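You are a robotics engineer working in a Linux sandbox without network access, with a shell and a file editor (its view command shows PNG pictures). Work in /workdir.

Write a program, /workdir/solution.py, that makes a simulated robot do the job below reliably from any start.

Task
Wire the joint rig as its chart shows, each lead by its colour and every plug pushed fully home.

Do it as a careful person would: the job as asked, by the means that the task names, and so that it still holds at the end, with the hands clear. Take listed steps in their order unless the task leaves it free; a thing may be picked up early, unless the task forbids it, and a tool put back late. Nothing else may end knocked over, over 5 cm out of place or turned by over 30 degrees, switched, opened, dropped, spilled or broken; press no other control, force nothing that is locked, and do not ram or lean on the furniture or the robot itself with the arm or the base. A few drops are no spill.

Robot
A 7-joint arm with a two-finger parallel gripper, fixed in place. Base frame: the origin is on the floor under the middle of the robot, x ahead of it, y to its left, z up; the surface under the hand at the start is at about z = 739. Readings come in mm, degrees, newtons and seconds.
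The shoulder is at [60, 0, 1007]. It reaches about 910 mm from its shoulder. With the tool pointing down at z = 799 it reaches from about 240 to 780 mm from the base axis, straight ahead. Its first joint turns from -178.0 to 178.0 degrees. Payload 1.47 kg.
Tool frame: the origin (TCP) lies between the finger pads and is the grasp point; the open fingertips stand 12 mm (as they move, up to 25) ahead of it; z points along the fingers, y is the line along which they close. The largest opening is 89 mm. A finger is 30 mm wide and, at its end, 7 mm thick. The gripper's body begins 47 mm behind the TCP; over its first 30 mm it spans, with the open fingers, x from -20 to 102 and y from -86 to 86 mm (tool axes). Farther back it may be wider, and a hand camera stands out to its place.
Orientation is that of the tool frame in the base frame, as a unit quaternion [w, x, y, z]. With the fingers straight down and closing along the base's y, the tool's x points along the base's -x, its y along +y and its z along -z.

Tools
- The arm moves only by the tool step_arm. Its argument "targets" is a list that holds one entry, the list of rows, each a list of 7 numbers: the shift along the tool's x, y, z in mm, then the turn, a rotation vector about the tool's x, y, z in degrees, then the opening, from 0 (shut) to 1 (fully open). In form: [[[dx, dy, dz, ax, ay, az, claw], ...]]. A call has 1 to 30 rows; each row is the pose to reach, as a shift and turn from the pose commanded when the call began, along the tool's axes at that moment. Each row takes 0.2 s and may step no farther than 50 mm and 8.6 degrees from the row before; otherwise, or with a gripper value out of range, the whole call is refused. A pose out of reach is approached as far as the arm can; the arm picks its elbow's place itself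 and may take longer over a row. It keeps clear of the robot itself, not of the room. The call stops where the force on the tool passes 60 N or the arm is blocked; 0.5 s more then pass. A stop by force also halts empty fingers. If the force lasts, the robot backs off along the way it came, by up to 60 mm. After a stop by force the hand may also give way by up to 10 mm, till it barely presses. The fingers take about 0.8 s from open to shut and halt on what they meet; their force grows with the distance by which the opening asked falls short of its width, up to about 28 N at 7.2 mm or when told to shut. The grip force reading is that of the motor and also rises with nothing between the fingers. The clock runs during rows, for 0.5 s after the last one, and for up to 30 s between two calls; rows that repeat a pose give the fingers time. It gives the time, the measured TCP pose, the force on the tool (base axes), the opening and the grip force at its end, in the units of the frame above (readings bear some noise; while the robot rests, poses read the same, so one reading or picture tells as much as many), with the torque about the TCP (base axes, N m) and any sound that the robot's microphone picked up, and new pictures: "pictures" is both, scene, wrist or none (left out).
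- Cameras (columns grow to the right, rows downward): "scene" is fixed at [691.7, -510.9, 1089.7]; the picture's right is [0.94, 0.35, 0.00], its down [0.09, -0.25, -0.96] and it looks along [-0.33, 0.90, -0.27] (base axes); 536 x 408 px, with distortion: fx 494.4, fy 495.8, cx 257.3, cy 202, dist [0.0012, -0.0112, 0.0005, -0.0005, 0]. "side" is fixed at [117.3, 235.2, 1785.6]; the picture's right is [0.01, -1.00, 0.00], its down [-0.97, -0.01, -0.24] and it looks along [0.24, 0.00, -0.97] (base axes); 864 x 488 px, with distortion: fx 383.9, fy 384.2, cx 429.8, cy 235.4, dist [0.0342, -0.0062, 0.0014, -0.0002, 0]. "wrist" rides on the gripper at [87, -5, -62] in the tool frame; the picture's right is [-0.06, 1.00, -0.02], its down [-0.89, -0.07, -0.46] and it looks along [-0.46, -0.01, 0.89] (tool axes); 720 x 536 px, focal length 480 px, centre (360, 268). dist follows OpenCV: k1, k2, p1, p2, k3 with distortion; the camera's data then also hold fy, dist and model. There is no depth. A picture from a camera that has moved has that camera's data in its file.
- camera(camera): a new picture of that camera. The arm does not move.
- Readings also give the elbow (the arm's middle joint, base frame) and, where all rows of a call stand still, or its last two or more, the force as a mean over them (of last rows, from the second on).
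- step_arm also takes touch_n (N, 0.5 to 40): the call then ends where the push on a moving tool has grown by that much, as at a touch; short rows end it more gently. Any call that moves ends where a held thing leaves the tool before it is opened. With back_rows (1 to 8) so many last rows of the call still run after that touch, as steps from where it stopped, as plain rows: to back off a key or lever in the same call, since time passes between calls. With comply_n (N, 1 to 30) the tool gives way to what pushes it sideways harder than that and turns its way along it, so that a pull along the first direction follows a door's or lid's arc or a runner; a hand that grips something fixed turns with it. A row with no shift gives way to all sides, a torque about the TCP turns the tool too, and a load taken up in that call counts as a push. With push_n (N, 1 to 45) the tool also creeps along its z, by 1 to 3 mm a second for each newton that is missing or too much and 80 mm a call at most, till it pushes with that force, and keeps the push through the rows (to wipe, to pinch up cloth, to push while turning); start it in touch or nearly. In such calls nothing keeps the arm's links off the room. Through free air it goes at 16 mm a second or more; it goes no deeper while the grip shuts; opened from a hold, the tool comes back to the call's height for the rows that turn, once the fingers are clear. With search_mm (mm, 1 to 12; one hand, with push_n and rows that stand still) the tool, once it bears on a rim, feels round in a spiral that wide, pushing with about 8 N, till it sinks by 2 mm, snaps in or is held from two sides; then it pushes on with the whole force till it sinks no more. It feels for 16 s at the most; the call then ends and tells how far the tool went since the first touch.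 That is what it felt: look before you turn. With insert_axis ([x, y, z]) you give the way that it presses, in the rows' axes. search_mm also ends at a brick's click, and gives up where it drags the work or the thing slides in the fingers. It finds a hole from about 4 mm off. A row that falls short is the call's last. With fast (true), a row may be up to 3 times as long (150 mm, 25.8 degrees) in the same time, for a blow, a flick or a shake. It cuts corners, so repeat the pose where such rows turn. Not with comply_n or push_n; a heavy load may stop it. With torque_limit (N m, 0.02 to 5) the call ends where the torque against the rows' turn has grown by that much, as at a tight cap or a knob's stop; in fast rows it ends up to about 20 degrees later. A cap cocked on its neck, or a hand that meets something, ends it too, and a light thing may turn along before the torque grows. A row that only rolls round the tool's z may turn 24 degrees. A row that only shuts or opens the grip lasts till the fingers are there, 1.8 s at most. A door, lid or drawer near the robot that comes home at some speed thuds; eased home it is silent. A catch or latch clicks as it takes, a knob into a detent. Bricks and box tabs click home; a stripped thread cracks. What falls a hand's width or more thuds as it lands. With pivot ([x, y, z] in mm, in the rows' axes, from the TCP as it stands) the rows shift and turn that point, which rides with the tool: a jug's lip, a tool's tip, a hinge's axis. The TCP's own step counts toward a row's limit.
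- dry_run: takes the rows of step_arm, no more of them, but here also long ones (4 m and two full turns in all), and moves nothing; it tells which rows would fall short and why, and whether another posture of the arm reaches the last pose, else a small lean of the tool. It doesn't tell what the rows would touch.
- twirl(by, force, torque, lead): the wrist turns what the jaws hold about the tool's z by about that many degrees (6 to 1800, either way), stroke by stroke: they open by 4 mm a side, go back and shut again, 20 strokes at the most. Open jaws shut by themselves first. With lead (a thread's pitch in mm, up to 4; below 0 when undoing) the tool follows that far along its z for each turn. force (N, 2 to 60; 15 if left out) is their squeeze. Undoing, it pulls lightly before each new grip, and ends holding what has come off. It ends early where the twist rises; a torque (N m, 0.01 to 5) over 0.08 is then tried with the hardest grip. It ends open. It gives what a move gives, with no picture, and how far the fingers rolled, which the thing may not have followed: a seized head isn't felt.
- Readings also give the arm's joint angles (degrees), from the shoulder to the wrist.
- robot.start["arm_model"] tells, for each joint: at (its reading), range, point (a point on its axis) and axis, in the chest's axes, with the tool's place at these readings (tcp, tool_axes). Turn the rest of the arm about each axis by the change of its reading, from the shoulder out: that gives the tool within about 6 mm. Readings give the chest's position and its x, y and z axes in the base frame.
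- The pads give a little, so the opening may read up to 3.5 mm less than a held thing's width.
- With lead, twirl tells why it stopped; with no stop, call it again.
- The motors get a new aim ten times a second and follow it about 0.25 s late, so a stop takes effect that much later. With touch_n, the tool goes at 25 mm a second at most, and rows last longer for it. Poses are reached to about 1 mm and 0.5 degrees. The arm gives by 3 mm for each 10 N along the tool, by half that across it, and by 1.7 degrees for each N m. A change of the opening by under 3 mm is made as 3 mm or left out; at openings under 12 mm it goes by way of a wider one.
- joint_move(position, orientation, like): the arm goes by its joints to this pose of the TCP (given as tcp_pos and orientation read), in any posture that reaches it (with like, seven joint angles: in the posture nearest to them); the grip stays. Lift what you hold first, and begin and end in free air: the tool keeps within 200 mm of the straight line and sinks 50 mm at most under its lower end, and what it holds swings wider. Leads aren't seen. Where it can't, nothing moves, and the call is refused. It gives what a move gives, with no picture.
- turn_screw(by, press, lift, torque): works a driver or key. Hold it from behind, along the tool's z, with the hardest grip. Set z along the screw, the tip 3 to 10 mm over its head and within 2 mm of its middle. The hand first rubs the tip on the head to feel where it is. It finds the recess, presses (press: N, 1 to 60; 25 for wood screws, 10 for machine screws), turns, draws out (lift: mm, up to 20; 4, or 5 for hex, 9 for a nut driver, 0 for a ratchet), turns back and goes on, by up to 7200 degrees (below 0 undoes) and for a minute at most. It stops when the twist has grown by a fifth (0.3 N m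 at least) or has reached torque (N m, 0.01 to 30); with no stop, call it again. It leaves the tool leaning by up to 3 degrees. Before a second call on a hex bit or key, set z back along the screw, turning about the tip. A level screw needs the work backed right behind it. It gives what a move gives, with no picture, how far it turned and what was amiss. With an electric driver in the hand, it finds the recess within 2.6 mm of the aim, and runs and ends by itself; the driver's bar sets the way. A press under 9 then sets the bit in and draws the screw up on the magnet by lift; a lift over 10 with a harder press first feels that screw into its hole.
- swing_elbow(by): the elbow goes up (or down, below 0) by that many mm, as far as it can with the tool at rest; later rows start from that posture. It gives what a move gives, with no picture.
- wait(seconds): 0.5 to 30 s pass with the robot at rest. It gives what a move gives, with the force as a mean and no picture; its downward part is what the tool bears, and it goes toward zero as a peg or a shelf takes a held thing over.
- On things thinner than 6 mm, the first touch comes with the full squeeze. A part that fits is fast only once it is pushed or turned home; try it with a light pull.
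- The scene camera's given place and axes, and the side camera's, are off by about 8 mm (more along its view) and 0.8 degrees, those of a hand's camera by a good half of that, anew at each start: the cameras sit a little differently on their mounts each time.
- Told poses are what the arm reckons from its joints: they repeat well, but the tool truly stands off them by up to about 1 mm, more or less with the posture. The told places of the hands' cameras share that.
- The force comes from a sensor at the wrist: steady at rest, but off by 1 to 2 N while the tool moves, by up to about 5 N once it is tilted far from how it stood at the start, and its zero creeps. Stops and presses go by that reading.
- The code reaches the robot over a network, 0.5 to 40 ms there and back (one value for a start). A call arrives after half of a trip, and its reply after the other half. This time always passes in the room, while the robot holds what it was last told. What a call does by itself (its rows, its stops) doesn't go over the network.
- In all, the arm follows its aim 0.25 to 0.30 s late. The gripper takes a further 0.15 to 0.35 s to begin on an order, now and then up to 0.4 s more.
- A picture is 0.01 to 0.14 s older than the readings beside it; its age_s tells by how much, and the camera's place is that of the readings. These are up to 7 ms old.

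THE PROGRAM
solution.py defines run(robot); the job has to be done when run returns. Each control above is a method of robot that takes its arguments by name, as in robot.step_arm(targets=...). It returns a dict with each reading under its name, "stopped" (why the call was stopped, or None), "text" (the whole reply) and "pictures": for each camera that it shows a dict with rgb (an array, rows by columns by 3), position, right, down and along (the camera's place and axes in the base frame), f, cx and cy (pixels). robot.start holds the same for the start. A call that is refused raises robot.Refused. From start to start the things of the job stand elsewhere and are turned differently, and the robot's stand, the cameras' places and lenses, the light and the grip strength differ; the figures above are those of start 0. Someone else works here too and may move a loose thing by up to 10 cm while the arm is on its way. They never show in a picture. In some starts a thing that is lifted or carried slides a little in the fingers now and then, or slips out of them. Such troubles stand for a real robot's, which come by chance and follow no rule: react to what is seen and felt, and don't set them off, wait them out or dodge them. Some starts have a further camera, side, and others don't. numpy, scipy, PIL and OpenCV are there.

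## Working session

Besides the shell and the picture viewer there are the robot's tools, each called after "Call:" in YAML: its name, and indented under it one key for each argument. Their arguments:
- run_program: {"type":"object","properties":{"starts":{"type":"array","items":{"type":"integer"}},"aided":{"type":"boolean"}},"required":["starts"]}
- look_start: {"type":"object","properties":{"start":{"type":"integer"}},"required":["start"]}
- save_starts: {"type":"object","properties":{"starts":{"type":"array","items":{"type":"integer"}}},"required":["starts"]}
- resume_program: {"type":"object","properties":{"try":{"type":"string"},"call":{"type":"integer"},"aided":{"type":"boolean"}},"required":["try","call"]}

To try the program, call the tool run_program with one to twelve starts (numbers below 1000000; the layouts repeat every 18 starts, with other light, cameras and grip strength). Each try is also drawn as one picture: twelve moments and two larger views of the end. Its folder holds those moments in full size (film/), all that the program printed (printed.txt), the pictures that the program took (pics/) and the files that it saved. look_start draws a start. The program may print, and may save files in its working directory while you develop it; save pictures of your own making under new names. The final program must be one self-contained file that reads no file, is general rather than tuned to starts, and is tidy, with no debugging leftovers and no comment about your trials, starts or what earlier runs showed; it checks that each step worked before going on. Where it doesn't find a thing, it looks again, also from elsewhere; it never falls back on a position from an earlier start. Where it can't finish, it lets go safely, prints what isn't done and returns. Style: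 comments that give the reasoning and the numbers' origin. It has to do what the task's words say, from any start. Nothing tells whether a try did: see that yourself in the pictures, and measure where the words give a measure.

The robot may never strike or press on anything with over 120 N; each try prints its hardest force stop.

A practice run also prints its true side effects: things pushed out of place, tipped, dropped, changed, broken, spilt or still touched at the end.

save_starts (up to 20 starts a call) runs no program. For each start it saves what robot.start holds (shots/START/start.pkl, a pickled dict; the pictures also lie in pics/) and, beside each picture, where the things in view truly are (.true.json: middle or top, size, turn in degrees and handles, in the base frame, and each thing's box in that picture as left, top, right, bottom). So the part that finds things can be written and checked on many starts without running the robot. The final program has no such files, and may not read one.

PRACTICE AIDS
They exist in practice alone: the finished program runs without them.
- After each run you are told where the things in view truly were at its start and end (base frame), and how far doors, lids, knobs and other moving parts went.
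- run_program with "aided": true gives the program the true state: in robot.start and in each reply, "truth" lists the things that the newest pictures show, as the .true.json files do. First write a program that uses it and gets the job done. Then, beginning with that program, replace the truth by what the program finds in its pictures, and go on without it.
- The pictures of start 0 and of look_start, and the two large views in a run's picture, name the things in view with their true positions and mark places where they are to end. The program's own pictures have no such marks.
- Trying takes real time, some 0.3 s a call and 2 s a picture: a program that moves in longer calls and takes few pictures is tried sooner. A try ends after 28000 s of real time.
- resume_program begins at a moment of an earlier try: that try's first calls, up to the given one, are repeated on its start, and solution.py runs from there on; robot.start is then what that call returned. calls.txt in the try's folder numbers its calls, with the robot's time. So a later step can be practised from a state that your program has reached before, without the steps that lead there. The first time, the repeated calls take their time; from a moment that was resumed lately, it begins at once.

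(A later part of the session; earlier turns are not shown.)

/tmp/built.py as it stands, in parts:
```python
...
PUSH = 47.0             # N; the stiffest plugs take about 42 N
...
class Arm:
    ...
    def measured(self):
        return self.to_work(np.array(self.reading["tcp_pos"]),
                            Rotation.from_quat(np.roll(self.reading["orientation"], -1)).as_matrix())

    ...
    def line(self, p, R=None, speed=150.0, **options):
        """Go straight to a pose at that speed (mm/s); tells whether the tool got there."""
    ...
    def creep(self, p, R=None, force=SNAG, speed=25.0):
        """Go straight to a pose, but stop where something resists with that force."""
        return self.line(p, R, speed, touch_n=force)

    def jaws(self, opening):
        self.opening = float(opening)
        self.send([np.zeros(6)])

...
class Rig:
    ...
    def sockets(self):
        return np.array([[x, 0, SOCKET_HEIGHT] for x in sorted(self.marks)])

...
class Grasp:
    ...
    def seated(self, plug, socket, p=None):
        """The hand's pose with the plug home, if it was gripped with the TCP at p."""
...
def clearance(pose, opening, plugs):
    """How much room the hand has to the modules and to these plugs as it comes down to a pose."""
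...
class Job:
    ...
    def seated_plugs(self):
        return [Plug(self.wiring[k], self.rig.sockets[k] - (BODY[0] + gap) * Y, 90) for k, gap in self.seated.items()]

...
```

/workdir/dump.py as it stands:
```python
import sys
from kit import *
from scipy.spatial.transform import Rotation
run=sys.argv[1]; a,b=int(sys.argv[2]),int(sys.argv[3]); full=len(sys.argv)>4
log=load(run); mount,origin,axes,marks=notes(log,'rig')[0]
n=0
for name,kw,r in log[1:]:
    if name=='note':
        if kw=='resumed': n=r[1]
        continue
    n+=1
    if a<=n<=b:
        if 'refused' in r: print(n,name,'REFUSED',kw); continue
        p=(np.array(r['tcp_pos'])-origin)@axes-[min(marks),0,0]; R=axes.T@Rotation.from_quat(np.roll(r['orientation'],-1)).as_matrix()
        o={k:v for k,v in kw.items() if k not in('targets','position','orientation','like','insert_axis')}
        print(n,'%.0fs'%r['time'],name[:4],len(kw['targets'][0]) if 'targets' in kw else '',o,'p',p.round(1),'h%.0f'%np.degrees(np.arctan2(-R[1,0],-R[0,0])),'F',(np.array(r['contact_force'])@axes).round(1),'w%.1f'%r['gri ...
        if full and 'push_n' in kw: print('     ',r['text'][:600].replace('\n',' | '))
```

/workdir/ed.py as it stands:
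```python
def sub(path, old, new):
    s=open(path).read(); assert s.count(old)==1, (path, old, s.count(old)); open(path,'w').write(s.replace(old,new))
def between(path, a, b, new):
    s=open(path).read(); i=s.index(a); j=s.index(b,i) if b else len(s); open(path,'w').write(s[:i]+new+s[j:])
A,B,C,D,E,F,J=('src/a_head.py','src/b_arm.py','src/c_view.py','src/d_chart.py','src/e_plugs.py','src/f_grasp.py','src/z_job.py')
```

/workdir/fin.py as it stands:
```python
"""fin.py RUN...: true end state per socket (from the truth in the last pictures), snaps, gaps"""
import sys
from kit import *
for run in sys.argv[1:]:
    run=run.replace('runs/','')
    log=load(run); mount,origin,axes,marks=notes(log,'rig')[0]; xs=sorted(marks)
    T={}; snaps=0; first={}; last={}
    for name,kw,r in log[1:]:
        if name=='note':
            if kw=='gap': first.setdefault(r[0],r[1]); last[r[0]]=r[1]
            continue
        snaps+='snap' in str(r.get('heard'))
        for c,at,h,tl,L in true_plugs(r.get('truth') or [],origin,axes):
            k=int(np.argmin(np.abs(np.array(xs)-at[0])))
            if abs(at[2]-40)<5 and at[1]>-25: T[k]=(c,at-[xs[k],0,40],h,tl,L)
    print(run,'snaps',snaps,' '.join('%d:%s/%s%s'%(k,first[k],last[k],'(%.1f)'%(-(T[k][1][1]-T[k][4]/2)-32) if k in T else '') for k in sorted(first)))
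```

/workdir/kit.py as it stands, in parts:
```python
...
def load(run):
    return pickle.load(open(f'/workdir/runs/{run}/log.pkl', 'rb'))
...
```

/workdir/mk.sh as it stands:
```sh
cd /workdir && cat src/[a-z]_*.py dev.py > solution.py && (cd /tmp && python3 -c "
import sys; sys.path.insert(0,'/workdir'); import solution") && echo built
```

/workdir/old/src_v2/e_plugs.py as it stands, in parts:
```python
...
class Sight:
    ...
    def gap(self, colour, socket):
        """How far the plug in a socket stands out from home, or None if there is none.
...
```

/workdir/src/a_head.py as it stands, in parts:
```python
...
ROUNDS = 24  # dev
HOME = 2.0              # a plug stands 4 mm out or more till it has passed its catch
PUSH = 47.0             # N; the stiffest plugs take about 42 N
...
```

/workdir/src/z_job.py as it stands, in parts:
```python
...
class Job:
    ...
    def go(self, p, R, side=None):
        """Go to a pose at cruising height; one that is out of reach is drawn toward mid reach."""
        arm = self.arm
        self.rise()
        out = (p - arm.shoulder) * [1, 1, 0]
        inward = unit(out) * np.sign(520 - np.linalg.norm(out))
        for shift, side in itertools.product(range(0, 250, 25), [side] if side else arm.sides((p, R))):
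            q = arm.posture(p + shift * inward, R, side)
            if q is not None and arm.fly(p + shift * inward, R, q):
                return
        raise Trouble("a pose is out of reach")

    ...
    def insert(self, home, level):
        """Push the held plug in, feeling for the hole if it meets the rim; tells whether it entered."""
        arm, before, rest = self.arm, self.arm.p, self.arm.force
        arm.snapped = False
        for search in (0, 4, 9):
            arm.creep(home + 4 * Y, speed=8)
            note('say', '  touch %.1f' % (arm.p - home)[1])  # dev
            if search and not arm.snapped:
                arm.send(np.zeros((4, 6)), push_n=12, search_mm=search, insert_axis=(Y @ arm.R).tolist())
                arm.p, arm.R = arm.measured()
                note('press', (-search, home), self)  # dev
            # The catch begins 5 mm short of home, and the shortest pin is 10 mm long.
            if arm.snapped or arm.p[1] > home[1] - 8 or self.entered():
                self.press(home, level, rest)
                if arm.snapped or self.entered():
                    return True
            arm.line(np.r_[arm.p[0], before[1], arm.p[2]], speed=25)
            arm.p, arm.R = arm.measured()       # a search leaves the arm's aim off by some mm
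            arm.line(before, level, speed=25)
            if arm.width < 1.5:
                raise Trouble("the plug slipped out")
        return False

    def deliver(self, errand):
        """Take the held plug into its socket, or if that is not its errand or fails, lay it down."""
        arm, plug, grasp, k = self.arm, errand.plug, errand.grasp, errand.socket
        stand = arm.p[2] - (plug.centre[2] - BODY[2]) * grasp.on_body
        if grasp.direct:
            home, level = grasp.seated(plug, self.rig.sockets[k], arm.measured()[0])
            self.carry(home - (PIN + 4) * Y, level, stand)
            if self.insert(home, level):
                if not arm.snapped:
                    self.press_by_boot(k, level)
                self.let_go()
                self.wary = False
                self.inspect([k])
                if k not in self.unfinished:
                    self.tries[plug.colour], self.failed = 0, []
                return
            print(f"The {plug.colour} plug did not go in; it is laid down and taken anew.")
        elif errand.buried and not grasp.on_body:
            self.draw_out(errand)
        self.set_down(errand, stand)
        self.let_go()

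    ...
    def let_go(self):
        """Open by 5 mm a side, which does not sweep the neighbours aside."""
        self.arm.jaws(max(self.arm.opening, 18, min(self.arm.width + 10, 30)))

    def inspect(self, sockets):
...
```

```bash
cd /workdir && python3 - <<'EOF'
from ed import *
sub(J,'''        arm = self.arm
        for _ in range(20):
            (at, axes), load = arm.measured(), arm.force - rest
            if arm.snapped or -load[1] > PUSH or at[1] > home[1] + 4:
                break
''','''        arm, after = self.arm, 0
        for _ in range(22):
            (at, axes), load = arm.measured(), arm.force - rest
            after += arm.snapped        # it snaps 1.5 mm before it bottoms, so three more steps follow
            if after > 3 or -load[1] > PUSH or at[1] > home[1] + 4 and not after:
                break
''')
sub(J,'''        """Open by 5 mm a side, which does not sweep the neighbours aside."""
        self.arm.jaws(max(self.arm.opening, 18, min(self.arm.width + 10, 30)))
''','''        """Open by 5 mm a side and, once above the neighbours, wide: a springy lead may wedge in the gap."""
        arm = self.arm
        arm.jaws(max(arm.opening, 18, min(arm.width + 10, 30)))
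        arm.creep(arm.p + 22 * Z)
        if clearance((arm.p, arm.R), 60, self.seated_plugs()) > 0:
            arm.jaws(60)
''')
sub(J,'''        if grasp.direct:
            home, level = grasp.seated(plug, self.rig.sockets[k], arm.measured()[0])
''','''        home, level = grasp.seated(plug, self.rig.sockets[k], arm.measured()[0])
        arm.line(arm.p + 4 * Z)     # unload the fingertips, so that any force from here on is the lead's
        if grasp.direct:
''')
sub(J,'# The catch begins 5 mm short of home, and','# The catch begins 7 mm short of home, and')
sub(A,'# a plug stands 4 mm out or more till it has passed its catch','# a plug that stands out more has not snapped in; the camera tells it to 1 mm')
EOF
sh mk.sh
```

```text
built
```

Call:
run_program:
  starts: [1805,3607,5409,7210,9011,10812,12613,14414,16215,18017]
  aided: true

```text
start 1805: the program ran to its end; ended at 1302 s after 737 calls; force stops 0; side effects: none; picture: runs/021_start1805/film.png
truly, at the start (base frame, mm): black lead middle [193.0, 494.0, 738.0]; black plug middle [163.0, 621.0, 741.0], turned -6.0 degrees; black plug middle [269.0, 600.0, 741.0], turned -15.0 degrees; yellow lead middle [269.0, 419.0, 738.0]; yellow plug middle [330.0, 548.0, 741.0], turned -23.0 degrees; yellow plug middle [363.0, 468.0, 741.0], turned -25.0 degrees; blue lead middle [286.0, 444.0, 736.0]; blue plug middle [387.0, 523.0, 741.0], turned -71.0 degrees; blue plug middle [414.0, 443.0, 741.0], turned -71.0 degrees; orange lead middle [462.0, 140.0, 736.0]; orange plug middle [434.0, 289.0, 741.0], turned -7.0 degrees; orange plug middle [608.0, 184.0, 741.0], turned -57.0 degrees; green lead middle [561.0, 238.0, 736.0]; green plug middle [626.0, 340.0, 741.0],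 turned -51.0 degrees; green plug middle [650.0, 316.0, 741.0], turned -20.0 degrees
truly, at the end (base frame, mm): black lead middle [186.0, 609.0, 756.0]; black plug middle [203.0, 744.0, 773.0], turned -42.0 degrees; black plug middle [336.0, 622.0, 773.0], turned -45.0 degrees; yellow lead middle [241.0, 556.0, 750.0]; yellow plug middle [278.0, 678.0, 773.0], turned -42.0 degrees; yellow plug middle [377.0, 588.0, 773.0], turned -43.0 degrees; blue lead middle [403.0, 402.0, 754.0]; blue plug middle [453.0, 518.0, 773.0], turned -42.0 degrees; blue plug middle [513.0, 464.0, 773.0], turned -42.0 degrees; orange lead middle [503.0, 312.0, 754.0]; orange plug middle [553.0, 428.0, 773.0], turned -42.0 degrees; orange plug middle [613.0, 373.0, 773.0], turned -42.0 degrees; green lead middle [599.0, 224.0, 754.0]; green plug middle [652.0, 336.0, 773.0], turned -43.0 degrees; green plug middle [712.0, 282.0, 773.0], turned -42.0 degrees
Trouble with the yellow lead: something held the hand back.
Trouble with the yellow lead: something is under the fingers.
Trouble with the yellow lead: something held the hand back.
Trouble with the yellow lead: something is under the fingers.
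END gaps 0:0.0 1:0.5 2:0.8 3:0.5 5:-0.8 6:-0.5 7:0.2 8:0.0 9:-0.8 10:-0.8
real 1300 s, cpu 78 s, calls 737

start 3607: the program ran to its end; ended at 943 s after 516 calls; force stops 0; side effects: none; picture: runs/021_start3607/film.png
truly, at the start (base frame, mm): black lead middle [47.0, 575.0, 740.0]; black plug middle [14.0, 706.0, 745.0], turned 7.0 degrees; black plug middle [154.0, 663.0, 745.0], turned -40.0 degrees; yellow lead middle [71.0, 462.0, 741.0]; yellow plug middle [176.0, 543.0, 745.0], turned -69.0 degrees; yellow plug middle [193.0, 469.0, 745.0], turned -64.0 degrees; blue lead middle [165.0, 455.0, 740.0]; blue plug middle [243.0, 557.0, 745.0], turned -57.0 degrees; blue plug middle [289.0, 487.0, 745.0], turned -57.0 degrees; orange lead middle [496.0, 125.0, 740.0]; orange plug middle [486.0, 250.0, 745.0], turned -8.0 degrees; orange plug middle [528.0, 240.0, 745.0], turned 2.0 degrees; green lead middle [410.0, 253.0, 740.0]; green plug middle [425.0, 376.0, 745.0], turned -19.0 degrees; green plug middle [535.0, 323.0, 745.0], turned -48.0 degrees
truly, at the end (base frame, mm): black lead middle [73.0, 630.0, 758.0]; black plug middle [81.0, 775.0, 777.0], turned -43.0 degrees; black plug middle [213.0, 650.0, 777.0], turned -43.0 degrees; yellow lead middle [124.0, 575.0, 757.0]; yellow plug middle [155.0, 708.0, 777.0], turned -43.0 degrees; yellow plug middle [253.0, 616.0, 776.0], turned -44.0 degrees; blue lead middle [276.0, 429.0, 758.0]; blue plug middle [328.0, 544.0, 777.0], turned -43.0 degrees; blue plug middle [386.0, 489.0, 777.0], turned -43.0 degrees; orange lead middle [371.0, 340.0, 757.0]; orange plug middle [426.0, 452.0, 777.0], turned -43.0 degrees; orange plug middle [484.0, 397.0, 777.0],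 turned -43.0 degrees; green lead middle [464.0, 256.0, 756.0]; green plug middle [524.0, 359.0, 776.0], turned -43.0 degrees; green plug middle [583.0, 304.0, 777.0], turned -44.0 degrees
END gaps 0:0.0 1:0.2 2:0.2 3:0.2 5:0.2 6:0.0 7:0.2 8:0.2 9:-0.8 10:-0.5
real 911 s, cpu 58 s, calls 516

start 5409: the program ran to its end; ended at 1311 s after 766 calls; force stops 0; side effects: none; picture: runs/021_start5409/film.png
truly, at the start (base frame, mm): black lead middle [274.0, 447.0, 753.0]; black plug middle [340.0, 553.0, 758.0], turned -48.0 degrees; black plug middle [393.0, 492.0, 758.0], turned -58.0 degrees; yellow lead middle [404.0, 312.0, 753.0]; yellow plug middle [335.0, 426.0, 758.0], turned 20.0 degrees; yellow plug middle [451.0, 438.0, 758.0], turned -3.0 degrees; blue lead middle [369.0, 280.0, 755.0]; blue plug middle [473.0, 357.0, 758.0], turned -87.0 degrees; blue plug middle [500.0, 254.0, 758.0], turned -76.0 degrees; orange lead middle [614.0, -54.0, 753.0]; orange plug middle [579.0, 87.0, 758.0], turned -1.0 degrees; orange plug middle [743.0, 17.0, 758.0], turned -43.0 degrees; green lead middle [560.0, 203.0, 753.0]; green plug middle [607.0, 318.0, 758.0], turned -59.0 degrees; green plug middle [655.0, 277.0, 758.0], turned -50.0 degrees
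truly, at the end (base frame, mm): black lead middle [283.0, 484.0, 770.0]; black plug middle [293.0, 626.0, 790.0], turned -43.0 degrees; black plug middle [426.0, 502.0, 790.0], turned -43.0 degrees; yellow lead middle [337.0, 428.0, 770.0]; yellow plug middle [368.0, 560.0, 790.0], turned -43.0 degrees; yellow plug middle [466.0, 469.0, 790.0], turned -43.0 degrees; blue lead middle [493.0, 280.0, 771.0]; blue plug middle [542.0, 398.0, 790.0], turned -43.0 degrees; blue plug middle [600.0, 343.0, 790.0], turned -43.0 degrees; orange lead middle [586.0, 193.0, 771.0]; orange plug middle [640.0, 306.0, 790.0], turned -43.0 degrees; orange plug middle [699.0, 251.0, 790.0], turned -43.0 degrees; green lead middle [711.0, 85.0, 771.0]; green plug middle [739.0, 214.0, 790.0], turned -43.0 degrees; green plug middle [798.0, 159.0, 790.0], turned -43.0 degrees
Trouble with the black lead: the black plug is no longer where it was.
Trouble with the black lead: the black plug is no longer where it was.
Trouble with the orange lead: there is nowhere to lay the plug.
Trouble with the orange lead: a pose is out of reach.
Trouble with the orange lead: there is nowhere to lay the plug.
Trouble with the orange lead: a pose is out of reach.
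Trouble with the orange lead: there is nowhere to lay the plug.
Trouble with the green lead: something held the hand back.
END gaps 0:0.5 1:0.2 2:0.2 3:0.2 5:-0.2 6:0.0 7:0.0 8:0.2 9:-0.2 10:-0.2
real 1207 s, cpu 82 s, calls 766

start 7210: the program ran to its end; ended at 1195 s after 660 calls; force stops 0; side effects: none; picture: runs/021_start7210/film.png
truly, at the start (base frame, mm): black lead middle [56.0, 615.0, 751.0]; black plug middle [36.0, 754.0, 755.0], turned -14.0 degrees; black plug middle [168.0, 692.0, 755.0], turned -31.0 degrees; yellow lead middle [271.0, 450.0, 751.0]; yellow plug middle [234.0, 577.0, 755.0], turned 23.0 degrees; yellow plug middle [340.0, 556.0, 755.0], turned -14.0 degrees; blue lead middle [302.0, 313.0, 751.0]; blue plug middle [326.0, 439.0, 755.0], turned -30.0 degrees; blue plug middle [399.0, 397.0, 755.0], turned -30.0 degrees; orange lead middle [509.0, 185.0, 751.0]; orange plug middle [620.0, 266.0, 755.0], turned -79.0 degrees; orange plug middle [635.0, 135.0, 755.0], turned -96.0 degrees; green lead middle [290.0, 212.0, 750.0]; green plug middle [398.0, 270.0, 755.0], turned -58.0 degrees; green plug middle [408.0, 230.0, 755.0], turned -65.0 degrees
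truly, at the end (base frame, mm): black lead middle [138.0, 610.0, 770.0]; black plug middle [140.0, 756.0, 787.0], turned -42.0 degrees; black plug middle [275.0, 634.0, 787.0], turned -42.0 degrees; yellow lead middle [183.0, 562.0, 766.0]; yellow plug middle [216.0, 691.0, 787.0], turned -42.0 degrees; yellow plug middle [315.0, 601.0, 787.0], turned -42.0 degrees; blue lead middle [340.0, 415.0, 768.0]; blue plug middle [391.0, 530.0, 787.0], turned -42.0 degrees; blue plug middle [450.0, 477.0, 787.0], turned -42.0 degrees; orange lead middle [445.0, 321.0, 767.0]; orange plug middle [490.0, 440.0, 787.0], turned -42.0 degrees; orange plug middle [550.0, 385.0, 787.0], turned -42.0 degrees; green lead middle [534.0, 241.0, 767.0]; green plug middle [590.0, 349.0, 787.0], turned -42.0 degrees; green plug middle [650.0, 295.0, 787.0], turned -43.0 degrees
Trouble with the black lead: the black plug is no longer where it was.
REFUSED 326 joint_move it found no way there; nothing moved
Trouble with the black lead: the black plug is no longer where it was.
Trouble with the black lead: the black plug is no longer where it was.
END gaps 0:-0.2 1:0.0 2:0.0 3:0.0 5:0.0 6:-0.2 7:0.5 8:0.5 9:-0.5 10:-0.5
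real 1170 s, cpu 66 s, calls 660

start 9011: the program ran to its end; ended at 1068 s after 598 calls; force stops 0; side effects: none; picture: runs/021_start9011/film.png
truly, at the start (base frame, mm): black lead middle [64.0, 527.0, 737.0]; black plug middle [129.0, 638.0, 741.0], turned -46.0 degrees; black plug middle [160.0, 591.0, 741.0], turned -24.0 degrees; yellow lead middle [129.0, 469.0, 736.0]; yellow plug middle [230.0, 554.0, 741.0], turned -63.0 degrees; yellow plug middle [236.0, 508.0, 741.0], turned -49.0 degrees; blue lead middle [209.0, 308.0, 736.0]; blue plug middle [257.0, 434.0, 741.0], turned -34.0 degrees; blue plug middle [326.0, 357.0, 741.0], turned -42.0 degrees; orange lead middle [478.0, 73.0, 736.0]; orange plug middle [549.0, 182.0, 741.0], turned -51.0 degrees; orange plug middle [589.0, 123.0, 741.0], turned -37.0 degrees; green lead middle [413.0, 154.0, 736.0]; green plug middle [428.0, 268.0, 741.0], turned -26.0 degrees; green plug middle [496.0, 260.0, 741.0], turned -33.0 degrees
truly, at the end (base frame, mm): black lead middle [103.0, 564.0, 754.0]; black plug middle [119.0, 704.0, 773.0], turned -44.0 degrees; black plug middle [249.0, 577.0, 772.0], turned -44.0 degrees; yellow lead middle [159.0, 504.0, 752.0]; yellow plug middle [192.0, 636.0, 772.0], turned -44.0 degrees; yellow plug middle [288.0, 543.0, 773.0], turned -44.0 degrees; blue lead middle [304.0, 361.0, 753.0]; blue plug middle [362.0, 470.0, 773.0], turned -44.0 degrees; blue plug middle [420.0, 414.0, 773.0], turned -44.0 degrees; orange lead middle [400.0, 267.0, 753.0]; orange plug middle [458.0, 376.0, 773.0], turned -44.0 degrees; orange plug middle [517.0, 320.0, 773.0], turned -44.0 degrees; green lead middle [502.0, 168.0, 753.0]; green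 plug middle [555.0, 282.0, 772.0], turned -44.0 degrees; green plug middle [613.0, 226.0, 773.0], turned -44.0 degrees
END gaps 0:0.2 1:0.2 2:0.5 3:0.0 5:-0.2 6:-0.2 7:0.2 8:0.0 9:0.0 10:-0.2
real 1019 s, cpu 53 s, calls 598

start 10812: the program ran to its end; ended at 937 s after 535 calls; force stops 0; side effects: none; picture: runs/021_start10812/film.png
truly, at the start (base frame, mm): black lead middle [136.0, 444.0, 743.0]; black plug middle [175.0, 576.0, 746.0], turned -31.0 degrees; black plug middle [238.0, 502.0, 746.0], turned -31.0 degrees; yellow lead middle [203.0, 408.0, 742.0]; yellow plug middle [210.0, 537.0, 746.0], turned -30.0 degrees; yellow plug middle [339.0, 469.0, 746.0], turned -52.0 degrees; blue lead middle [394.0, 306.0, 742.0]; blue plug middle [361.0, 437.0, 746.0], turned -6.0 degrees; blue plug middle [492.0, 405.0, 746.0], turned -31.0 degrees; orange lead middle [570.0, 175.0, 742.0]; orange plug middle [679.0, 258.0, 746.0], turned -58.0 degrees; orange plug middle [662.0, 215.0, 746.0], turned -42.0 degrees; green lead middle [512.0, 255.0, 742.0]; green plug middle [559.0, 375.0, 746.0], turned -40.0 degrees; green plug middle [622.0, 320.0, 746.0], turned -40.0 degrees
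truly, at the end (base frame, mm): black lead middle [157.0, 598.0, 761.0]; black plug middle [163.0, 741.0, 778.0], turned -41.0 degrees; black plug middle [300.0, 620.0, 779.0], turned -40.0 degrees; yellow lead middle [212.0, 544.0, 759.0]; yellow plug middle [240.0, 677.0, 778.0], turned -41.0 degrees; yellow plug middle [340.0, 588.0, 779.0], turned -41.0 degrees; blue lead middle [369.0, 402.0, 759.0]; blue plug middle [417.0, 519.0, 779.0], turned -42.0 degrees; blue plug middle [478.0, 466.0, 778.0], turned -41.0 degrees; orange lead middle [468.0, 316.0, 759.0]; orange plug middle [518.0, 430.0, 778.0], turned -41.0 degrees; orange plug middle [579.0, 376.0, 778.0], turned -42.0 degrees; green lead middle [571.0, 223.0, 759.0]; green plug middle [619.0, 340.0, 778.0], turned -42.0 degrees; green plug middle [680.0, 287.0, 778.0], turned -42.0 degrees
END gaps 0:-0.2 1:0.2 2:0.5 3:0.0 5:-0.2 6:-0.2 7:0.5 8:0.2 9:-0.2 10:-0.5
real 895 s, cpu 51 s, calls 535

start 12613: the program ran to its end; ended at 968 s after 556 calls; force stops 0; side effects: none; picture: runs/021_start12613/film.png
truly, at the start (base frame, mm): black lead middle [68.0, 600.0, 743.0]; black plug middle [44.0, 724.0, 748.0], turned -6.0 degrees; black plug middle [90.0, 713.0, 748.0], turned 10.0 degrees; yellow lead middle [125.0, 446.0, 743.0]; yellow plug middle [182.0, 549.0, 748.0], turned -61.0 degrees; yellow plug middle [231.0, 521.0, 748.0], turned -38.0 degrees; blue lead middle [193.0, 361.0, 743.0]; blue plug middle [295.0, 463.0, 748.0], turned -60.0 degrees; blue plug middle [323.0, 306.0, 748.0], turned -90.0 degrees; orange lead middle [501.0, 32.0, 743.0]; orange plug middle [533.0, 147.0, 748.0], turned -43.0 degrees; orange plug middle [594.0, 124.0, 748.0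], turned -29.0 degrees; green lead middle [376.0, 204.0, 743.0]; green plug middle [441.0, 308.0, 748.0], turned -53.0 degrees; green plug middle [483.0, 271.0, 748.0], turned -38.0 degrees
truly, at the end (base frame, mm): black lead middle [76.0, 593.0, 761.0]; black plug middle [91.0, 736.0, 779.0], turned -45.0 degrees; black plug middle [220.0, 607.0, 780.0], turned -45.0 degrees; yellow lead middle [131.0, 533.0, 760.0]; yellow plug middle [163.0, 667.0, 780.0], turned -45.0 degrees; yellow plug middle [258.0, 572.0, 779.0], turned -45.0 degrees; blue lead middle [272.0, 390.0, 760.0]; blue plug middle [332.0, 499.0, 780.0], turned -45.0 degrees; blue plug middle [388.0, 442.0, 779.0], turned -45.0 degrees; orange lead middle [373.0, 289.0, 760.0]; orange plug middle [427.0, 404.0, 780.0], turned -45.0 degrees; orange plug middle [484.0, 347.0, 780.0], turned -45.0 degrees; green lead middle [468.0, 195.0, 760.0]; green plug middle [522.0, 309.0, 780.0], turned -45.0 degrees; green plug middle [580.0, 252.0, 780.0], turned -45.0 degrees
END gaps 0:0.0 1:0.5 2:0.0 3:0.2 5:0.0 6:0.0 7:0.2 8:0.0 9:-0.5 10:-0.5
real 899 s, cpu 56 s, calls 556

start 14414: the program ran to its end; ended at 886 s after 473 calls; force stops 0; side effects: none; picture: runs/021_start14414/film.png
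truly, at the start (base frame, mm): black lead middle [165.0, 495.0, 734.0]; black plug middle [169.0, 633.0, 738.0], turned -18.0 degrees; black plug middle [269.0, 570.0, 739.0], turned -31.0 degrees; yellow lead middle [252.0, 555.0, 734.0]; yellow plug middle [335.0, 662.0, 738.0], turned -69.0 degrees; yellow plug middle [383.0, 538.0, 738.0], turned -43.0 degrees; blue lead middle [484.0, 282.0, 735.0]; blue plug middle [493.0, 399.0, 738.0], turned -24.0 degrees; blue plug middle [548.0, 396.0, 738.0], turned -18.0 degrees; orange lead middle [501.0, 143.0, 734.0]; orange plug middle [617.0, 198.0, 738.0], turned -84.0 degrees; orange plug middle [626.0, 114.0, 738.0], turned -84.0 degrees; green lead middle [458.0, 184.0, 736.0]; green plug middle [489.0, 312.0, 738.0], turned -30.0 degrees; green plug middle [580.0, 242.0, 738.0], turned -53.0 degrees
truly, at the end (base frame, mm): black lead middle [246.0, 610.0, 752.0]; black plug middle [276.0, 752.0, 770.0], turned -50.0 degrees; black plug middle [390.0, 611.0, 770.0], turned -51.0 degrees; yellow lead middle [286.0, 557.0, 749.0]; yellow plug middle [340.0, 676.0, 770.0], turned -51.0 degrees; yellow plug middle [425.0, 572.0, 770.0], turned -51.0 degrees; blue lead middle [421.0, 386.0, 751.0]; blue plug middle [490.0, 491.0, 770.0], turned -51.0 degrees; blue plug middle [540.0, 429.0, 770.0], turned -51.0 degrees; orange lead middle [506.0, 281.0, 751.0]; orange plug middle [574.0, 387.0, 770.0], turned -51.0 degrees; orange plug middle [625.0, 324.0, 770.0], turned -51.0 degrees; green lead middle [593.0, 174.0, 751.0]; green plug middle [659.0, 282.0, 770.0], turned -51.0 degrees; green plug middle [710.0, 219.0, 770.0], turned -51.0 degrees
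END gaps 0:-0.5 1:0.0 2:0.2 3:-0.2 5:-0.5 6:-0.5 7:-0.2 8:0.0 9:-0.5 10:0.0
real 793 s, cpu 52 s, calls 473

start 16215: the program ran to its end; ended at 919 s after 501 calls; force stops 0; side effects: none; picture: runs/021_start16215/film.png
truly, at the start (base frame, mm): black lead middle [100.0, 570.0, 741.0]; black plug middle [119.0, 699.0, 746.0], turned -25.0 degrees; black plug middle [218.0, 635.0, 746.0], turned -54.0 degrees; yellow lead middle [206.0, 435.0, 742.0]; yellow plug middle [150.0, 548.0, 746.0], turned 28.0 degrees; yellow plug middle [250.0, 559.0, 746.0], turned -5.0 degrees; blue lead middle [270.0, 346.0, 741.0]; blue plug middle [315.0, 470.0, 746.0], turned -37.0 degrees; blue plug middle [377.0, 413.0, 746.0], turned -42.0 degrees; orange lead middle [427.0, 165.0, 741.0]; orange plug middle [491.0, 269.0, 746.0], turned -65.0 degrees; orange plug middle [574.0, 175.0, 746.0], turned -71.0 degrees; green lead middle [236.0, 241.0, 740.0]; green plug middle [256.0, 344.0, 746.0], turned -45.0 degrees; green plug middle [379.0, 306.0, 746.0], turned -54.0 degrees
truly, at the end (base frame, mm): black lead middle [84.0, 619.0, 758.0]; black plug middle [86.0, 763.0, 778.0], turned -40.0 degrees; black plug middle [225.0, 646.0, 778.0], turned -40.0 degrees; yellow lead middle [136.0, 571.0, 758.0]; yellow plug middle [164.0, 700.0, 778.0], turned -39.0 degrees; yellow plug middle [266.0, 614.0, 778.0], turned -40.0 degrees; blue lead middle [299.0, 431.0, 759.0]; blue plug middle [346.0, 547.0, 778.0], turned -40.0 degrees; blue plug middle [407.0, 496.0, 778.0], turned -40.0 degrees; orange lead middle [404.0, 343.0, 759.0]; orange plug middle [449.0, 461.0, 778.0], turned -40.0 degrees; orange plug middle [511.0, 409.0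, 778.0], turned -40.0 degrees; green lead middle [503.0, 261.0, 758.0]; green plug middle [552.0, 375.0, 778.0], turned -40.0 degrees; green plug middle [614.0, 322.0, 778.0], turned -40.0 degrees
END gaps 0:-0.2 1:0.2 2:0.0 3:0.0 5:0.0 6:0.0 7:0.0 8:0.2 9:-0.2 10:0.0
real 845 s, cpu 56 s, calls 501

start 18017: the program ran to its end; ended at 988 s after 531 calls; force stops 0; side effects: none; picture: runs/021_start18017/film.png
truly, at the start (base frame, mm): black lead middle [114.0, 535.0, 747.0]; black plug middle [147.0, 663.0, 752.0], turned -48.0 degrees; black plug middle [235.0, 585.0, 752.0], turned -45.0 degrees; yellow lead middle [367.0, 284.0, 747.0]; yellow plug middle [396.0, 410.0, 752.0], turned -32.0 degrees; yellow plug middle [467.0, 365.0, 752.0], turned -32.0 degrees; blue lead middle [264.0, 269.0, 749.0]; blue plug middle [331.0, 392.0, 752.0], turned -45.0 degrees; blue plug middle [369.0, 312.0, 752.0], turned -35.0 degrees; orange lead middle [467.0, -74.0, 746.0]; orange plug middle [547.0, 2.0, 752.0], turned -67.0 degrees; orange plug middle [578.0, -7.0, 752.0], turned -44.0 degrees; green lead middle [341.0, 168.0, 747.0]; green plug middle [456.0, 217.0, 752.0], turned -83.0 degrees; green plug middle [467.0, 149.0, 752.0], turned -83.0 degrees
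truly, at the end (base frame, mm): black lead middle [217.0, 527.0, 763.0]; black plug middle [243.0, 672.0, 783.0], turned -51.0 degrees; black plug middle [357.0, 530.0, 784.0], turned -51.0 degrees; yellow lead middle [257.0, 470.0, 765.0]; yellow plug middle [307.0, 595.0, 784.0], turned -51.0 degrees; yellow plug middle [392.0, 491.0, 784.0], turned -51.0 degrees; blue lead middle [390.0, 303.0, 764.0]; blue plug middle [457.0, 411.0, 784.0], turned -51.0 degrees; blue plug middle [507.0, 348.0, 784.0], turned -51.0 degrees; orange lead middle [474.0, 201.0, 764.0]; orange plug middle [542.0, 306.0, 784.0], turned -51.0 degrees; orange plug middle [593.0, 243.0, 784.0], turned -51.0 degrees; green lead middle [560.0, 94.0, 764.0]; green plug middle [627.0, 201.0, 784.0], turned -51.0 degrees; green plug middle [678.0, 139.0, 784.0], turned -51.0 degrees
END gaps 0:0.5 1:0.2 2:0.0 3:0.5 5:0.0 6:-0.2 7:0.0 8:0.0 9:-0.5 10:-0.2
real 951 s, cpu 54 s, calls 531
```

```bash
cd /workdir && cat > odd.sh <<'EOF'
for r in "$@"; do echo == $r; grep -vE "survey|hover|took w1[56].[0-9] dz[01]|gap|touch|entered|press|rig|real|END|took w[34]|drawn out \[0. 0. 0.|set down \[ (79|87)" runs/$r/trace.txt | grep -vE "total[01]\.. body.*direct" | sed 's/ 8.0)/)/; s/ p-\?0//; s/  */ /g' | cut -c1-140; done
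EOF
sh odd.sh 021_start1805 021_start5409 021_start7210; grep -h rig runs/021_start5409/trace.txt; python3 fin.py runs/021_* | sed 's/[-0-9.None]*\///g' 
```

```text
== 021_start1805
 315 562s choice green (585.2 -28.3) h92 s1.59 c0.00 -> 9 total2.3 body47 h92 t16 o22 f1 side1 cost2.3 direct
 351 621s choice yellow (360.6 -57.5) h138 s1.73 c0.00 -> 3 total3.7 body38 h123 t8 o34 f1 side1 cost1.0 direct
 468 822s choice yellow (235.6 -32.2) h58 s1.62 c0.00 -> 3 total4.0 body38 h73 t8 o34 f1 side-1 cost1.3 direct
 480 844s ## Trouble with the yellow lead: something held the hand back.
 505 884s choice yellow (234.4 -27.1) h63 s1.61 c0.00 -> 3 total10.3 body38 h78 t8 o34 f1 side-1 cost4.3 direct
 518 909s ## Trouble with the yellow lead: something is under the fingers.
 542 945s choice yellow (233.6 -26.5) h65 s1.61 c0.00 -> 3 total11.5 body38 h80 t8 o34 f1 side-1 cost4.0 direct
 554 964s ## Trouble with the yellow lead: something held the hand back.
 579 1006s choice yellow (232.7 -27.4) h67 s1.62 c0.00 -> 3 total15.6 CABLE89 h49 t8 o18 f1 side-1 cost6.6 RELOCATE
 590 1031s set down [ 270. -192. 27.] h90
 603 1063s choice yellow (146.2 -123.8) h153 s1.71 c0.01 -> 1 total15.0 CABLE69 h144 t0 o18 f1 side1 cost4.5 RELOCATE
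 614 1091s set down [ 100. -129. 25.] h105
 628 1118s choice yellow (73.6 -91.8) h141 s1.76 c0.00 -> 1 total12.3 body38 h141 t16 o27 f1 side-1 cost0.3 direct
 701 1246s choice yellow (232.7 3.8) h447 s0.00 c1.00 -> 3 BURIED46 total5.8 CABLE79 h444 t8 o18 f1 side-1 cost4.3 RELOCATE
 707 1259s ## Trouble with the yellow lead: something is under the fingers.
== 021_start5409
 162 277s ## Trouble with the black lead: the black plug is no longer where it was.
 182 306s choice black (159.0 -45.1) h56 s1.69 c0.00 -> 2 total5.2 body38 h56 t25 o27 f1 side-1 cost3.7 direct
 188 319s ## Trouble with the black lead: the black plug is no longer where it was.
 208 348s choice orange (743.8 -157.0) h90 s1.74 c0.00 -> 8 PARK total5.3 body38 h90 t8 o27 f1 side1 cost0.0 RELOCATE
 220 377s set down [ 828. -144. 27.] h60
 233 397s choice orange (832.3 -134.0) h64 s1.73 c0.00 -> 8 PARK total4.5 body38 h64 t8 o27 f1 side1 cost0.0 RELOCATE
 244 419s ## Trouble with the orange lead: there is nowhere to lay the plug.
 269 451s choice orange (830.7 -134.1) h67 s1.70 c0.00 -> 8 PARK total7.0 CABLE69 h67 t0 o18 f1 side1 cost1.0 RELOCATE
 274 462s SHORT (-2.8 -0.7 15.5) (-0.2 0.3 -0.0) [ -3.4 72.3 -0.5 22.9 0.4 84.5 152.7]
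 274 462s ## Trouble with the orange lead: a pose is out of reach.
 298 489s choice black (159.3 -45.5) h56 s1.65 c0.00 -> 2 total7.8 CABLE69 h56 t8 o18 f1 side-1 cost4.8 RELOCATE
 309 515s set down [ 170. -144. 28.] h90
 322 545s choice black (203.9 -115.4) h25 s1.70 c0.00 -> 2 total5.6 body42 h25 t8 o22 f1 side-1 cost1.1 direct
 362 612s choice orange (830.2 -133.2) h66 s1.72 c0.00 -> 8 PARK total7.5 body38 h66 t8 o27 f1 side1 cost0.0 RELOCATE
 371 634s ## Trouble with the orange lead: there is nowhere to lay the plug.
 396 665s choice orange (829.1 -133.8) h68 s1.68 c0.00 -> 8 PARK total10.0 CABLE69 h71 t0 o18 f1 side1 cost1.0 RELOCATE
 399 673s SHORT (0.0 0.0 0.0) (0.0 0.0 0.0) [ -2.4 71.3 -5.2 24.7 5. 83.9 147.7]
 399 673s ## Trouble with the orange lead: a pose is out of reach.
 423 700s choice orange (828.8 -134.2) h68 s1.72 c0.00 -> 8 PARK total12.0 CABLE89 h71 t0 o18 f1 side1 cost1.5 RELOCATE
 431 714s ## Trouble with the orange lead: there is nowhere to lay the plug.
 456 747s choice orange (582.5 -212.6) h148 s1.76 c0.00 -> 7 PARK total13.7 body38 h148 t8 o27 f1 side1 cost0.0 RELOCATE
 469 781s set down [ 786. -132. 27.] h90
 494 832s ## Trouble with the green lead: something held the hand back.
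 519 869s choice green (501.6 -28.2) h83 s1.63 c0.00 -> 10 total4.8 body38 h83 t16 o27 f1 side1 cost3.3 direct
 665 1140s choice orange (783.8 -122.0) h87 s1.74 c0.00 -> 7 total7.7 body38 h87 t8 o27 f1 side1 cost0.2 direct
 704 1217s choice orange (728.7 -193.2) h6 s1.73 c0.00 -> 8 total2.9 body38 h21 t16 o34 f1 side1 cost2.9 direct
== 021_start7210
 200 352s choice orange (777.4 -141.4) h37 s1.73 c0.00 -> 8 PARK total5.0 body38 h37 t8 o27 f1 side1 cost0.0 RELOCATE
 272 494s ## Trouble with the black lead: the black plug is no longer where it was.
 292 521s choice orange (699.9 -74.4) h110 s1.73 c0.00 -> 7 PARK total5.0 body38 h110 t8 o27 f1 side1 cost0.0 RELOCATE
 326 593s ## REFUSED 326 joint_move it found no way there; nothing moved
 506 913s choice black (65.5 -43.9) h104 s1.72 c0.00 -> 2 total2.5 body38 h104 t8 o22 f1 side-1 cost1.0 direct
 511 922s ## Trouble with the black lead: the black plug is no longer where it was.
 531 948s choice black (65.8 -43.7) h104 s1.72 c0.00 -> 2 total7.1 body38 h104 t8 o22 f1 side-1 cost4.1 direct
 538 961s ## Trouble with the black lead: the black plug is no longer where it was.
 558 990s choice black (65.6 -43.8) h104 s1.72 c0.00 -> 2 total10.6 CABLE149 h92 t0 o18 f1 side-1 cost6.1 RELOCATE
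 570 1013s set down [ 110. -225. 27.] h60
 583 1045s choice black (111.0 -92.5) h75 s1.63 c0.02 -> 2 BURIED79 total12.6 CABLE114 h66 t0 o18 f1 side-1 cost4.0 RELOCATE
 594 1072s set down [ 158. -237. 25.] h90
 608 1105s choice black (122.2 -206.4) h51 s1.69 c0.02 -> 2 total7.5 body38 h51 t8 o27 f1 side-1 cost0.0 direct
  28    40s rig shoulder (256.5 -628.8 216.7) yaw 47 scatter 0.40
021_start10812 snaps 10 0:-0.25(0.7) 1:0.25(-0.4) 2:0.5(0.5) 3:0.0(0.0) 5:-0.25(0.2) 6:-0.25(-0.6) 7:0.5(-0.1) 8:0.25(-0.1) 9:-0.25(0.4) 10:-0.5(-0.3)
021_start12613 snaps 10 0:0.0(-0.1) 1:0.5(-0.0) 2:0.0(0.3) 3:0.25(0.3) 5:0.0(-0.7) 6:0.0(0.2) 7:0.25(-0.4) 8:0.0(-0.2) 9:-0.5(-0.1) 10:-0.5(-0.6)
021_start14414 snaps 10 0:-0.5(-0.5) 1:0.0(-0.3) 2:0.25(-0.1) 3:-0.25(-0.7) 5:-0.5(-0.5) 6:-0.5(-0.2) 7:-0.25(-0.1) 8:0.0(0.0) 9:-0.5(0.1) 10:0.0(0.3)
021_start16215 snaps 10 0:-0.25(-0.2) 1:0.25(0.0) 2:0.0(0.2) 3:0.0(0.5) 5:0.0(-0.0) 6:0.0(-0.1) 7:0.0(-0.2) 8:0.25(-0.1) 9:-0.25(-0.4) 10:0.0(0.5)
021_start18017 snaps 10 0:0.5(-0.6) 1:0.25(0.3) 2:0.0(0.5) 3:0.5(-0.0) 5:0.0(-0.5) 6:-0.25(0.5) 7:0.0(-0.2) 8:0.0(-0.0) 9:-0.5(0.1) 10:-0.25(-0.4)
021_start1805 snaps 10 0:0.0(0.0) 1:0.5(0.2) 2:0.75(0.5) 3:0.5(-0.0) 5:-0.75(-0.0) 6:-0.5(-0.6) 7:0.25(-1.0) 8:0.0(-0.8) 9:-0.75(0.3) 10:-0.75(-0.3)
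021_start3607 snaps 10 0:0.0(0.1) 1:0.25(0.1) 2:0.25(0.5) 3:0.25(-0.2) 5:0.25(0.2) 6:0.0(0.4) 7:0.25(-0.1) 8:0.25(0.1) 9:-0.75(0.3) 10:-0.5(-0.1)
021_start5409 snaps 10 0:0.5(0.6) 1:0.25(-0.1) 2:0.25(0.8) 3:0.25(-0.2) 5:-0.25(-0.5) 6:0.0(0.3) 7:0.0(0.2) 8:0.25(0.3) 9:-0.25(0.1) 10:-0.25(0.2)
021_start7210 snaps 10 0:-0.25(0.1) 1:0.0(-1.1) 2:0.0(-0.8) 3:0.0(-1.4) 5:0.0(-0.6) 6:-0.25(-1.2) 7:0.5(-0.9) 8:0.5(-0.7) 9:-0.5(-1.0) 10:-0.5(-1.6)
021_start9011 snaps 10 0:0.25(1.5) 1:0.25(1.3) 2:0.5(1.8) 3:0.0(0.9) 5:-0.25(1.1) 6:-0.25(0.7) 7:0.25(1.5) 8:0.0(0.4) 9:0.0(1.1) 10:-0.25(0.8)
```

```bash
cd /workdir && sed -n '/^ 628/,$p' runs/021_start1805/trace.txt | cut -c1-110 | tail -32 | head -22; python3 dump.py 021_start1805 475 481 | cut -c1-150;  python3 dump.py 021_start1805 550 554 | cut -c1-150; python3 dump.py 021_start5409 487 496 | cut -c1-150; cat showlog.py mont.py; sed -n '/^ 1[45][0-9]/,/^ 162/p' runs/021_start5409/trace.txt | tail -3;  sed -n '/^ 26[0-9]/,/^ 272/p' runs/021_start7210/trace.txt | tail -2
```

```text
 628  1118s survey 1 of 2 log 754
 628  1118s choice yellow (73.6 -91.8 8.0) h141 p-0 s1.76 c0.00 -> 1   total12.3 body38 h141 t16 o27 f1 side-1
 635  1133s   hover yellow (74.3 -93.3 10.2) h139 p-7 s0.93 c0.00 body38 h139 t9 o27 f1 side-1 cost0.3 direct
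 638  1140s   took w16.0 dz0.0
 643  1149s   touch -13.5
 645  1152s   entered False
 648  1157s   touch -6.2
 649  1170s   press -4 (-0.5 0.0 1.6) F (0.8 -0.5 -0.5) snap w16.0 stopped
 652  1173s   press 3 (0.4 -0.6 0.2) F (3.0 -12.6 0.9) None w16.0 
 661  1189s gap 1 0.5
 669  1201s survey 0 of 1 log 805
 701  1246s survey 1 of 1 log 838
 701  1246s choice yellow (232.7 3.8 8.0) h447 p0 s0.00 c1.00 -> 3  BURIED46 total5.8 CABLE79 h444 t8 o18 f1 s
 707  1259s ## Trouble with the yellow lead: something is under the fingers.
 713  1275s gap 1 0.5
 715  1277s gap 3 0.75
 717  1279s gap 0 0.0
 719  1281s gap 1 0.5
 721  1285s gap 2 0.75
 723  1286s gap 3 0.5
 725  1288s gap 5 -0.75
 727  1290s gap 6 -0.5
475 836s step 2 {} p [230.9 -43.3  82.6] h75 F [0.5 0.7 0.1] w34.1  
476 840s step 15 {'touch_n': 3} p [230.6 -43.   27.7] h75 F [ 0.2  0.2 -0.1] w34.1  
477 841s step 1 {} p [230.8 -43.   27.8] h75 F [0.3 0.6 0. ] w16.0  
478 842s step 2 {} p [231.1 -43.5  29. ] h75 F [ 0.1  3.3 -4.4] w16.0  
479 843s step 7 {'touch_n': 6.0} p [231.  -43.6  29.1] h75 F [ 0.3  1.5 -0.9] w16.0  stopped in row 2: the force on the tool changed by
480 844s step 2 {'touch_n': 10.0} p [231.  -43.6  29.1] h75 F [ 0.8 -2.4 -3.9] w16.0  
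481 845s step 2 {'touch_n': 3} p [230.8 -43.6  29. ] h75 F [ 0.3 -1.1 -1.2] w16.0  stopped in row 2: the force on the tool changed by
550 960s step 15 {'touch_n': 3} p [229.  -41.3  28. ] h78 F [0.2 0.6 0.1] w34.1  
551 961s step 1 {} p [230.7 -43.3  28. ] h78 F [ 2.6 -5.4  2.8] w16.0  
552 962s step 2 {} p [230.7 -43.5  28.4] h78 F [ 2.3 -3.4 -2. ] w16.0  
553 963s step 7 {'touch_n': np.float64(8.0)} p [231.1 -44.1  30. ] h78 F [ 1.8 -2.9 -2.7] w16.0  stopped in row 3: the force on the tool changed by
554 964s step 2 {'touch_n': 10.0} p [230.5 -43.9  29.5] h78 F [ 3.8 -9.3 -4.2] w16.0  
487 819s step 5 {} p [499.5 -40.1  99.5] h83 F [-0.2 -0.3 -0.5] w45.1  
488 820s step 1 {'pictures': 'wrist'} p [499.6 -40.3  99.1] h83 F [-0.2 -0.2 -0.3] w45.1  
489 822s step 2 {} p [499.6 -41.2  84.4] h83 F [-0.3 -0.1 -0.6] w27.3  
490 825s step 15 {'touch_n': 3} p [500.2 -40.7  29.1] h83 F [-0.2 -0.3 -0.2] w27.3  
491 827s step 1 {} p [500.8 -40.8  29.4] h83 F [ 1.  -0.4  0.3] w16.1  
492 828s step 2 {} p [500.5 -41.7  32.4] h83 F [ 1.8 -1.5 -1.4] w16.1  
493 830s step 7 {'touch_n': 5.0} p [500.9 -40.8  61.1] h83 F [ 1.7 -0.8  0. ] w16.1  stopped in row 7: the force on the tool changed by
494 832s step 7 {'touch_n': 10.0} p [500.5 -42.1  31.6] h83 F [ 0.3 -0.5 -0.4] w16.1  
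495 833s step 2 {'touch_n': 3} p [500.6 -42.2  29.4] h83 F [ 0.4 -0.4 -0.5] w16.1  
496 834s step 1 {} p [500.6 -42.2  29.6] h83 F [-0.6 -0.1 -0.5] w26.0  
import sys
from kit import *
from mont import mont
# usage: run cols scale call numbers...  (nearest picture at or after that call)
run=sys.argv[1]; cols=int(sys.argv[2]); sc=float(sys.argv[3]); want=[]
for a in sys.argv[4:]:
    want+= [('r',)+tuple(map(int,a.split('-')))] if '-' in a else [('n',int(a))]
log=load(run); n=0; P=[]
for name,kw,r in log[1:]:
    if name=='note':
        if kw=='resumed': n=r[1]
        continue
    n+=1
    if r.get('pictures',{}).get('wrist'): P.append((n,r))
ims=[]
for w in want:
    sel=[x for x in P if w[1]<=x[0]<=w[2]] if w[0]=='r' else [next(x for x in P if x[0]>=w[1])]
    for n,r in sel:
        im=cv2.cvtColor(pic(r)['rgb'],cv2.COLOR_RGB2BGR); cv2.putText(im,str(n),(10,30),0,1,(0,0,255),2); ims.append(im)
if os.path.exists('v/a.png'): os.remove('v/a.png')
mont(ims,cols,'v/a.png',sc)
import sys, cv2, numpy as np
def mont(files, cols, out, scale=1.0, labels=None):
    ims=[cv2.imread(f) if isinstance(f,str) else f for f in files]
    h=max(i.shape[0] for i in ims); w=max(i.shape[1] for i in ims)
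    rows=(len(ims)+cols-1)//cols
    M=np.zeros((rows*h,cols*w,3),np.uint8)
    for k,i in enumerate(ims):
        r,c=divmod(k,cols)
        M[r*h:r*h+i.shape[0],c*w:c*w+i.shape[1]]=i
        if labels: cv2.putText(M,str(labels[k]),(c*w+4,r*h+18),0,0.6,(0,0,255),2)
    if scale!=1: M=cv2.resize(M,None,fx=scale,fy=scale,interpolation=cv2.INTER_AREA if scale<1 else cv2.INTER_CUBIC)
    cv2.imwrite(out,M)
if __name__=='__main__':
    mont(sys.argv[4:],int(sys.argv[2]),sys.argv[1],float(sys.argv[3]),[f.split('/')[-1][:-4] for f in sys.argv[4:]])
 155   262s survey 7 of 7 log 181
 155   262s choice black (159.0 -45.6 8.0) h55 p-0 s1.62 c0.00 -> 2   total0.7 body38 h55 t25 o27 f1 side-1 cost0.7 direct
 162   277s ## Trouble with the black lead: the black plug is no longer where it was.
 265   482s choice black (65.9 -43.3 8.0) h104 p-0 s1.70 c0.00 -> 2   total1.1 body38 h104 t8 o22 f1 side-1 cost1.1 direct
 272   494s ## Trouble with the black lead: the black plug is no longer where it was.
```

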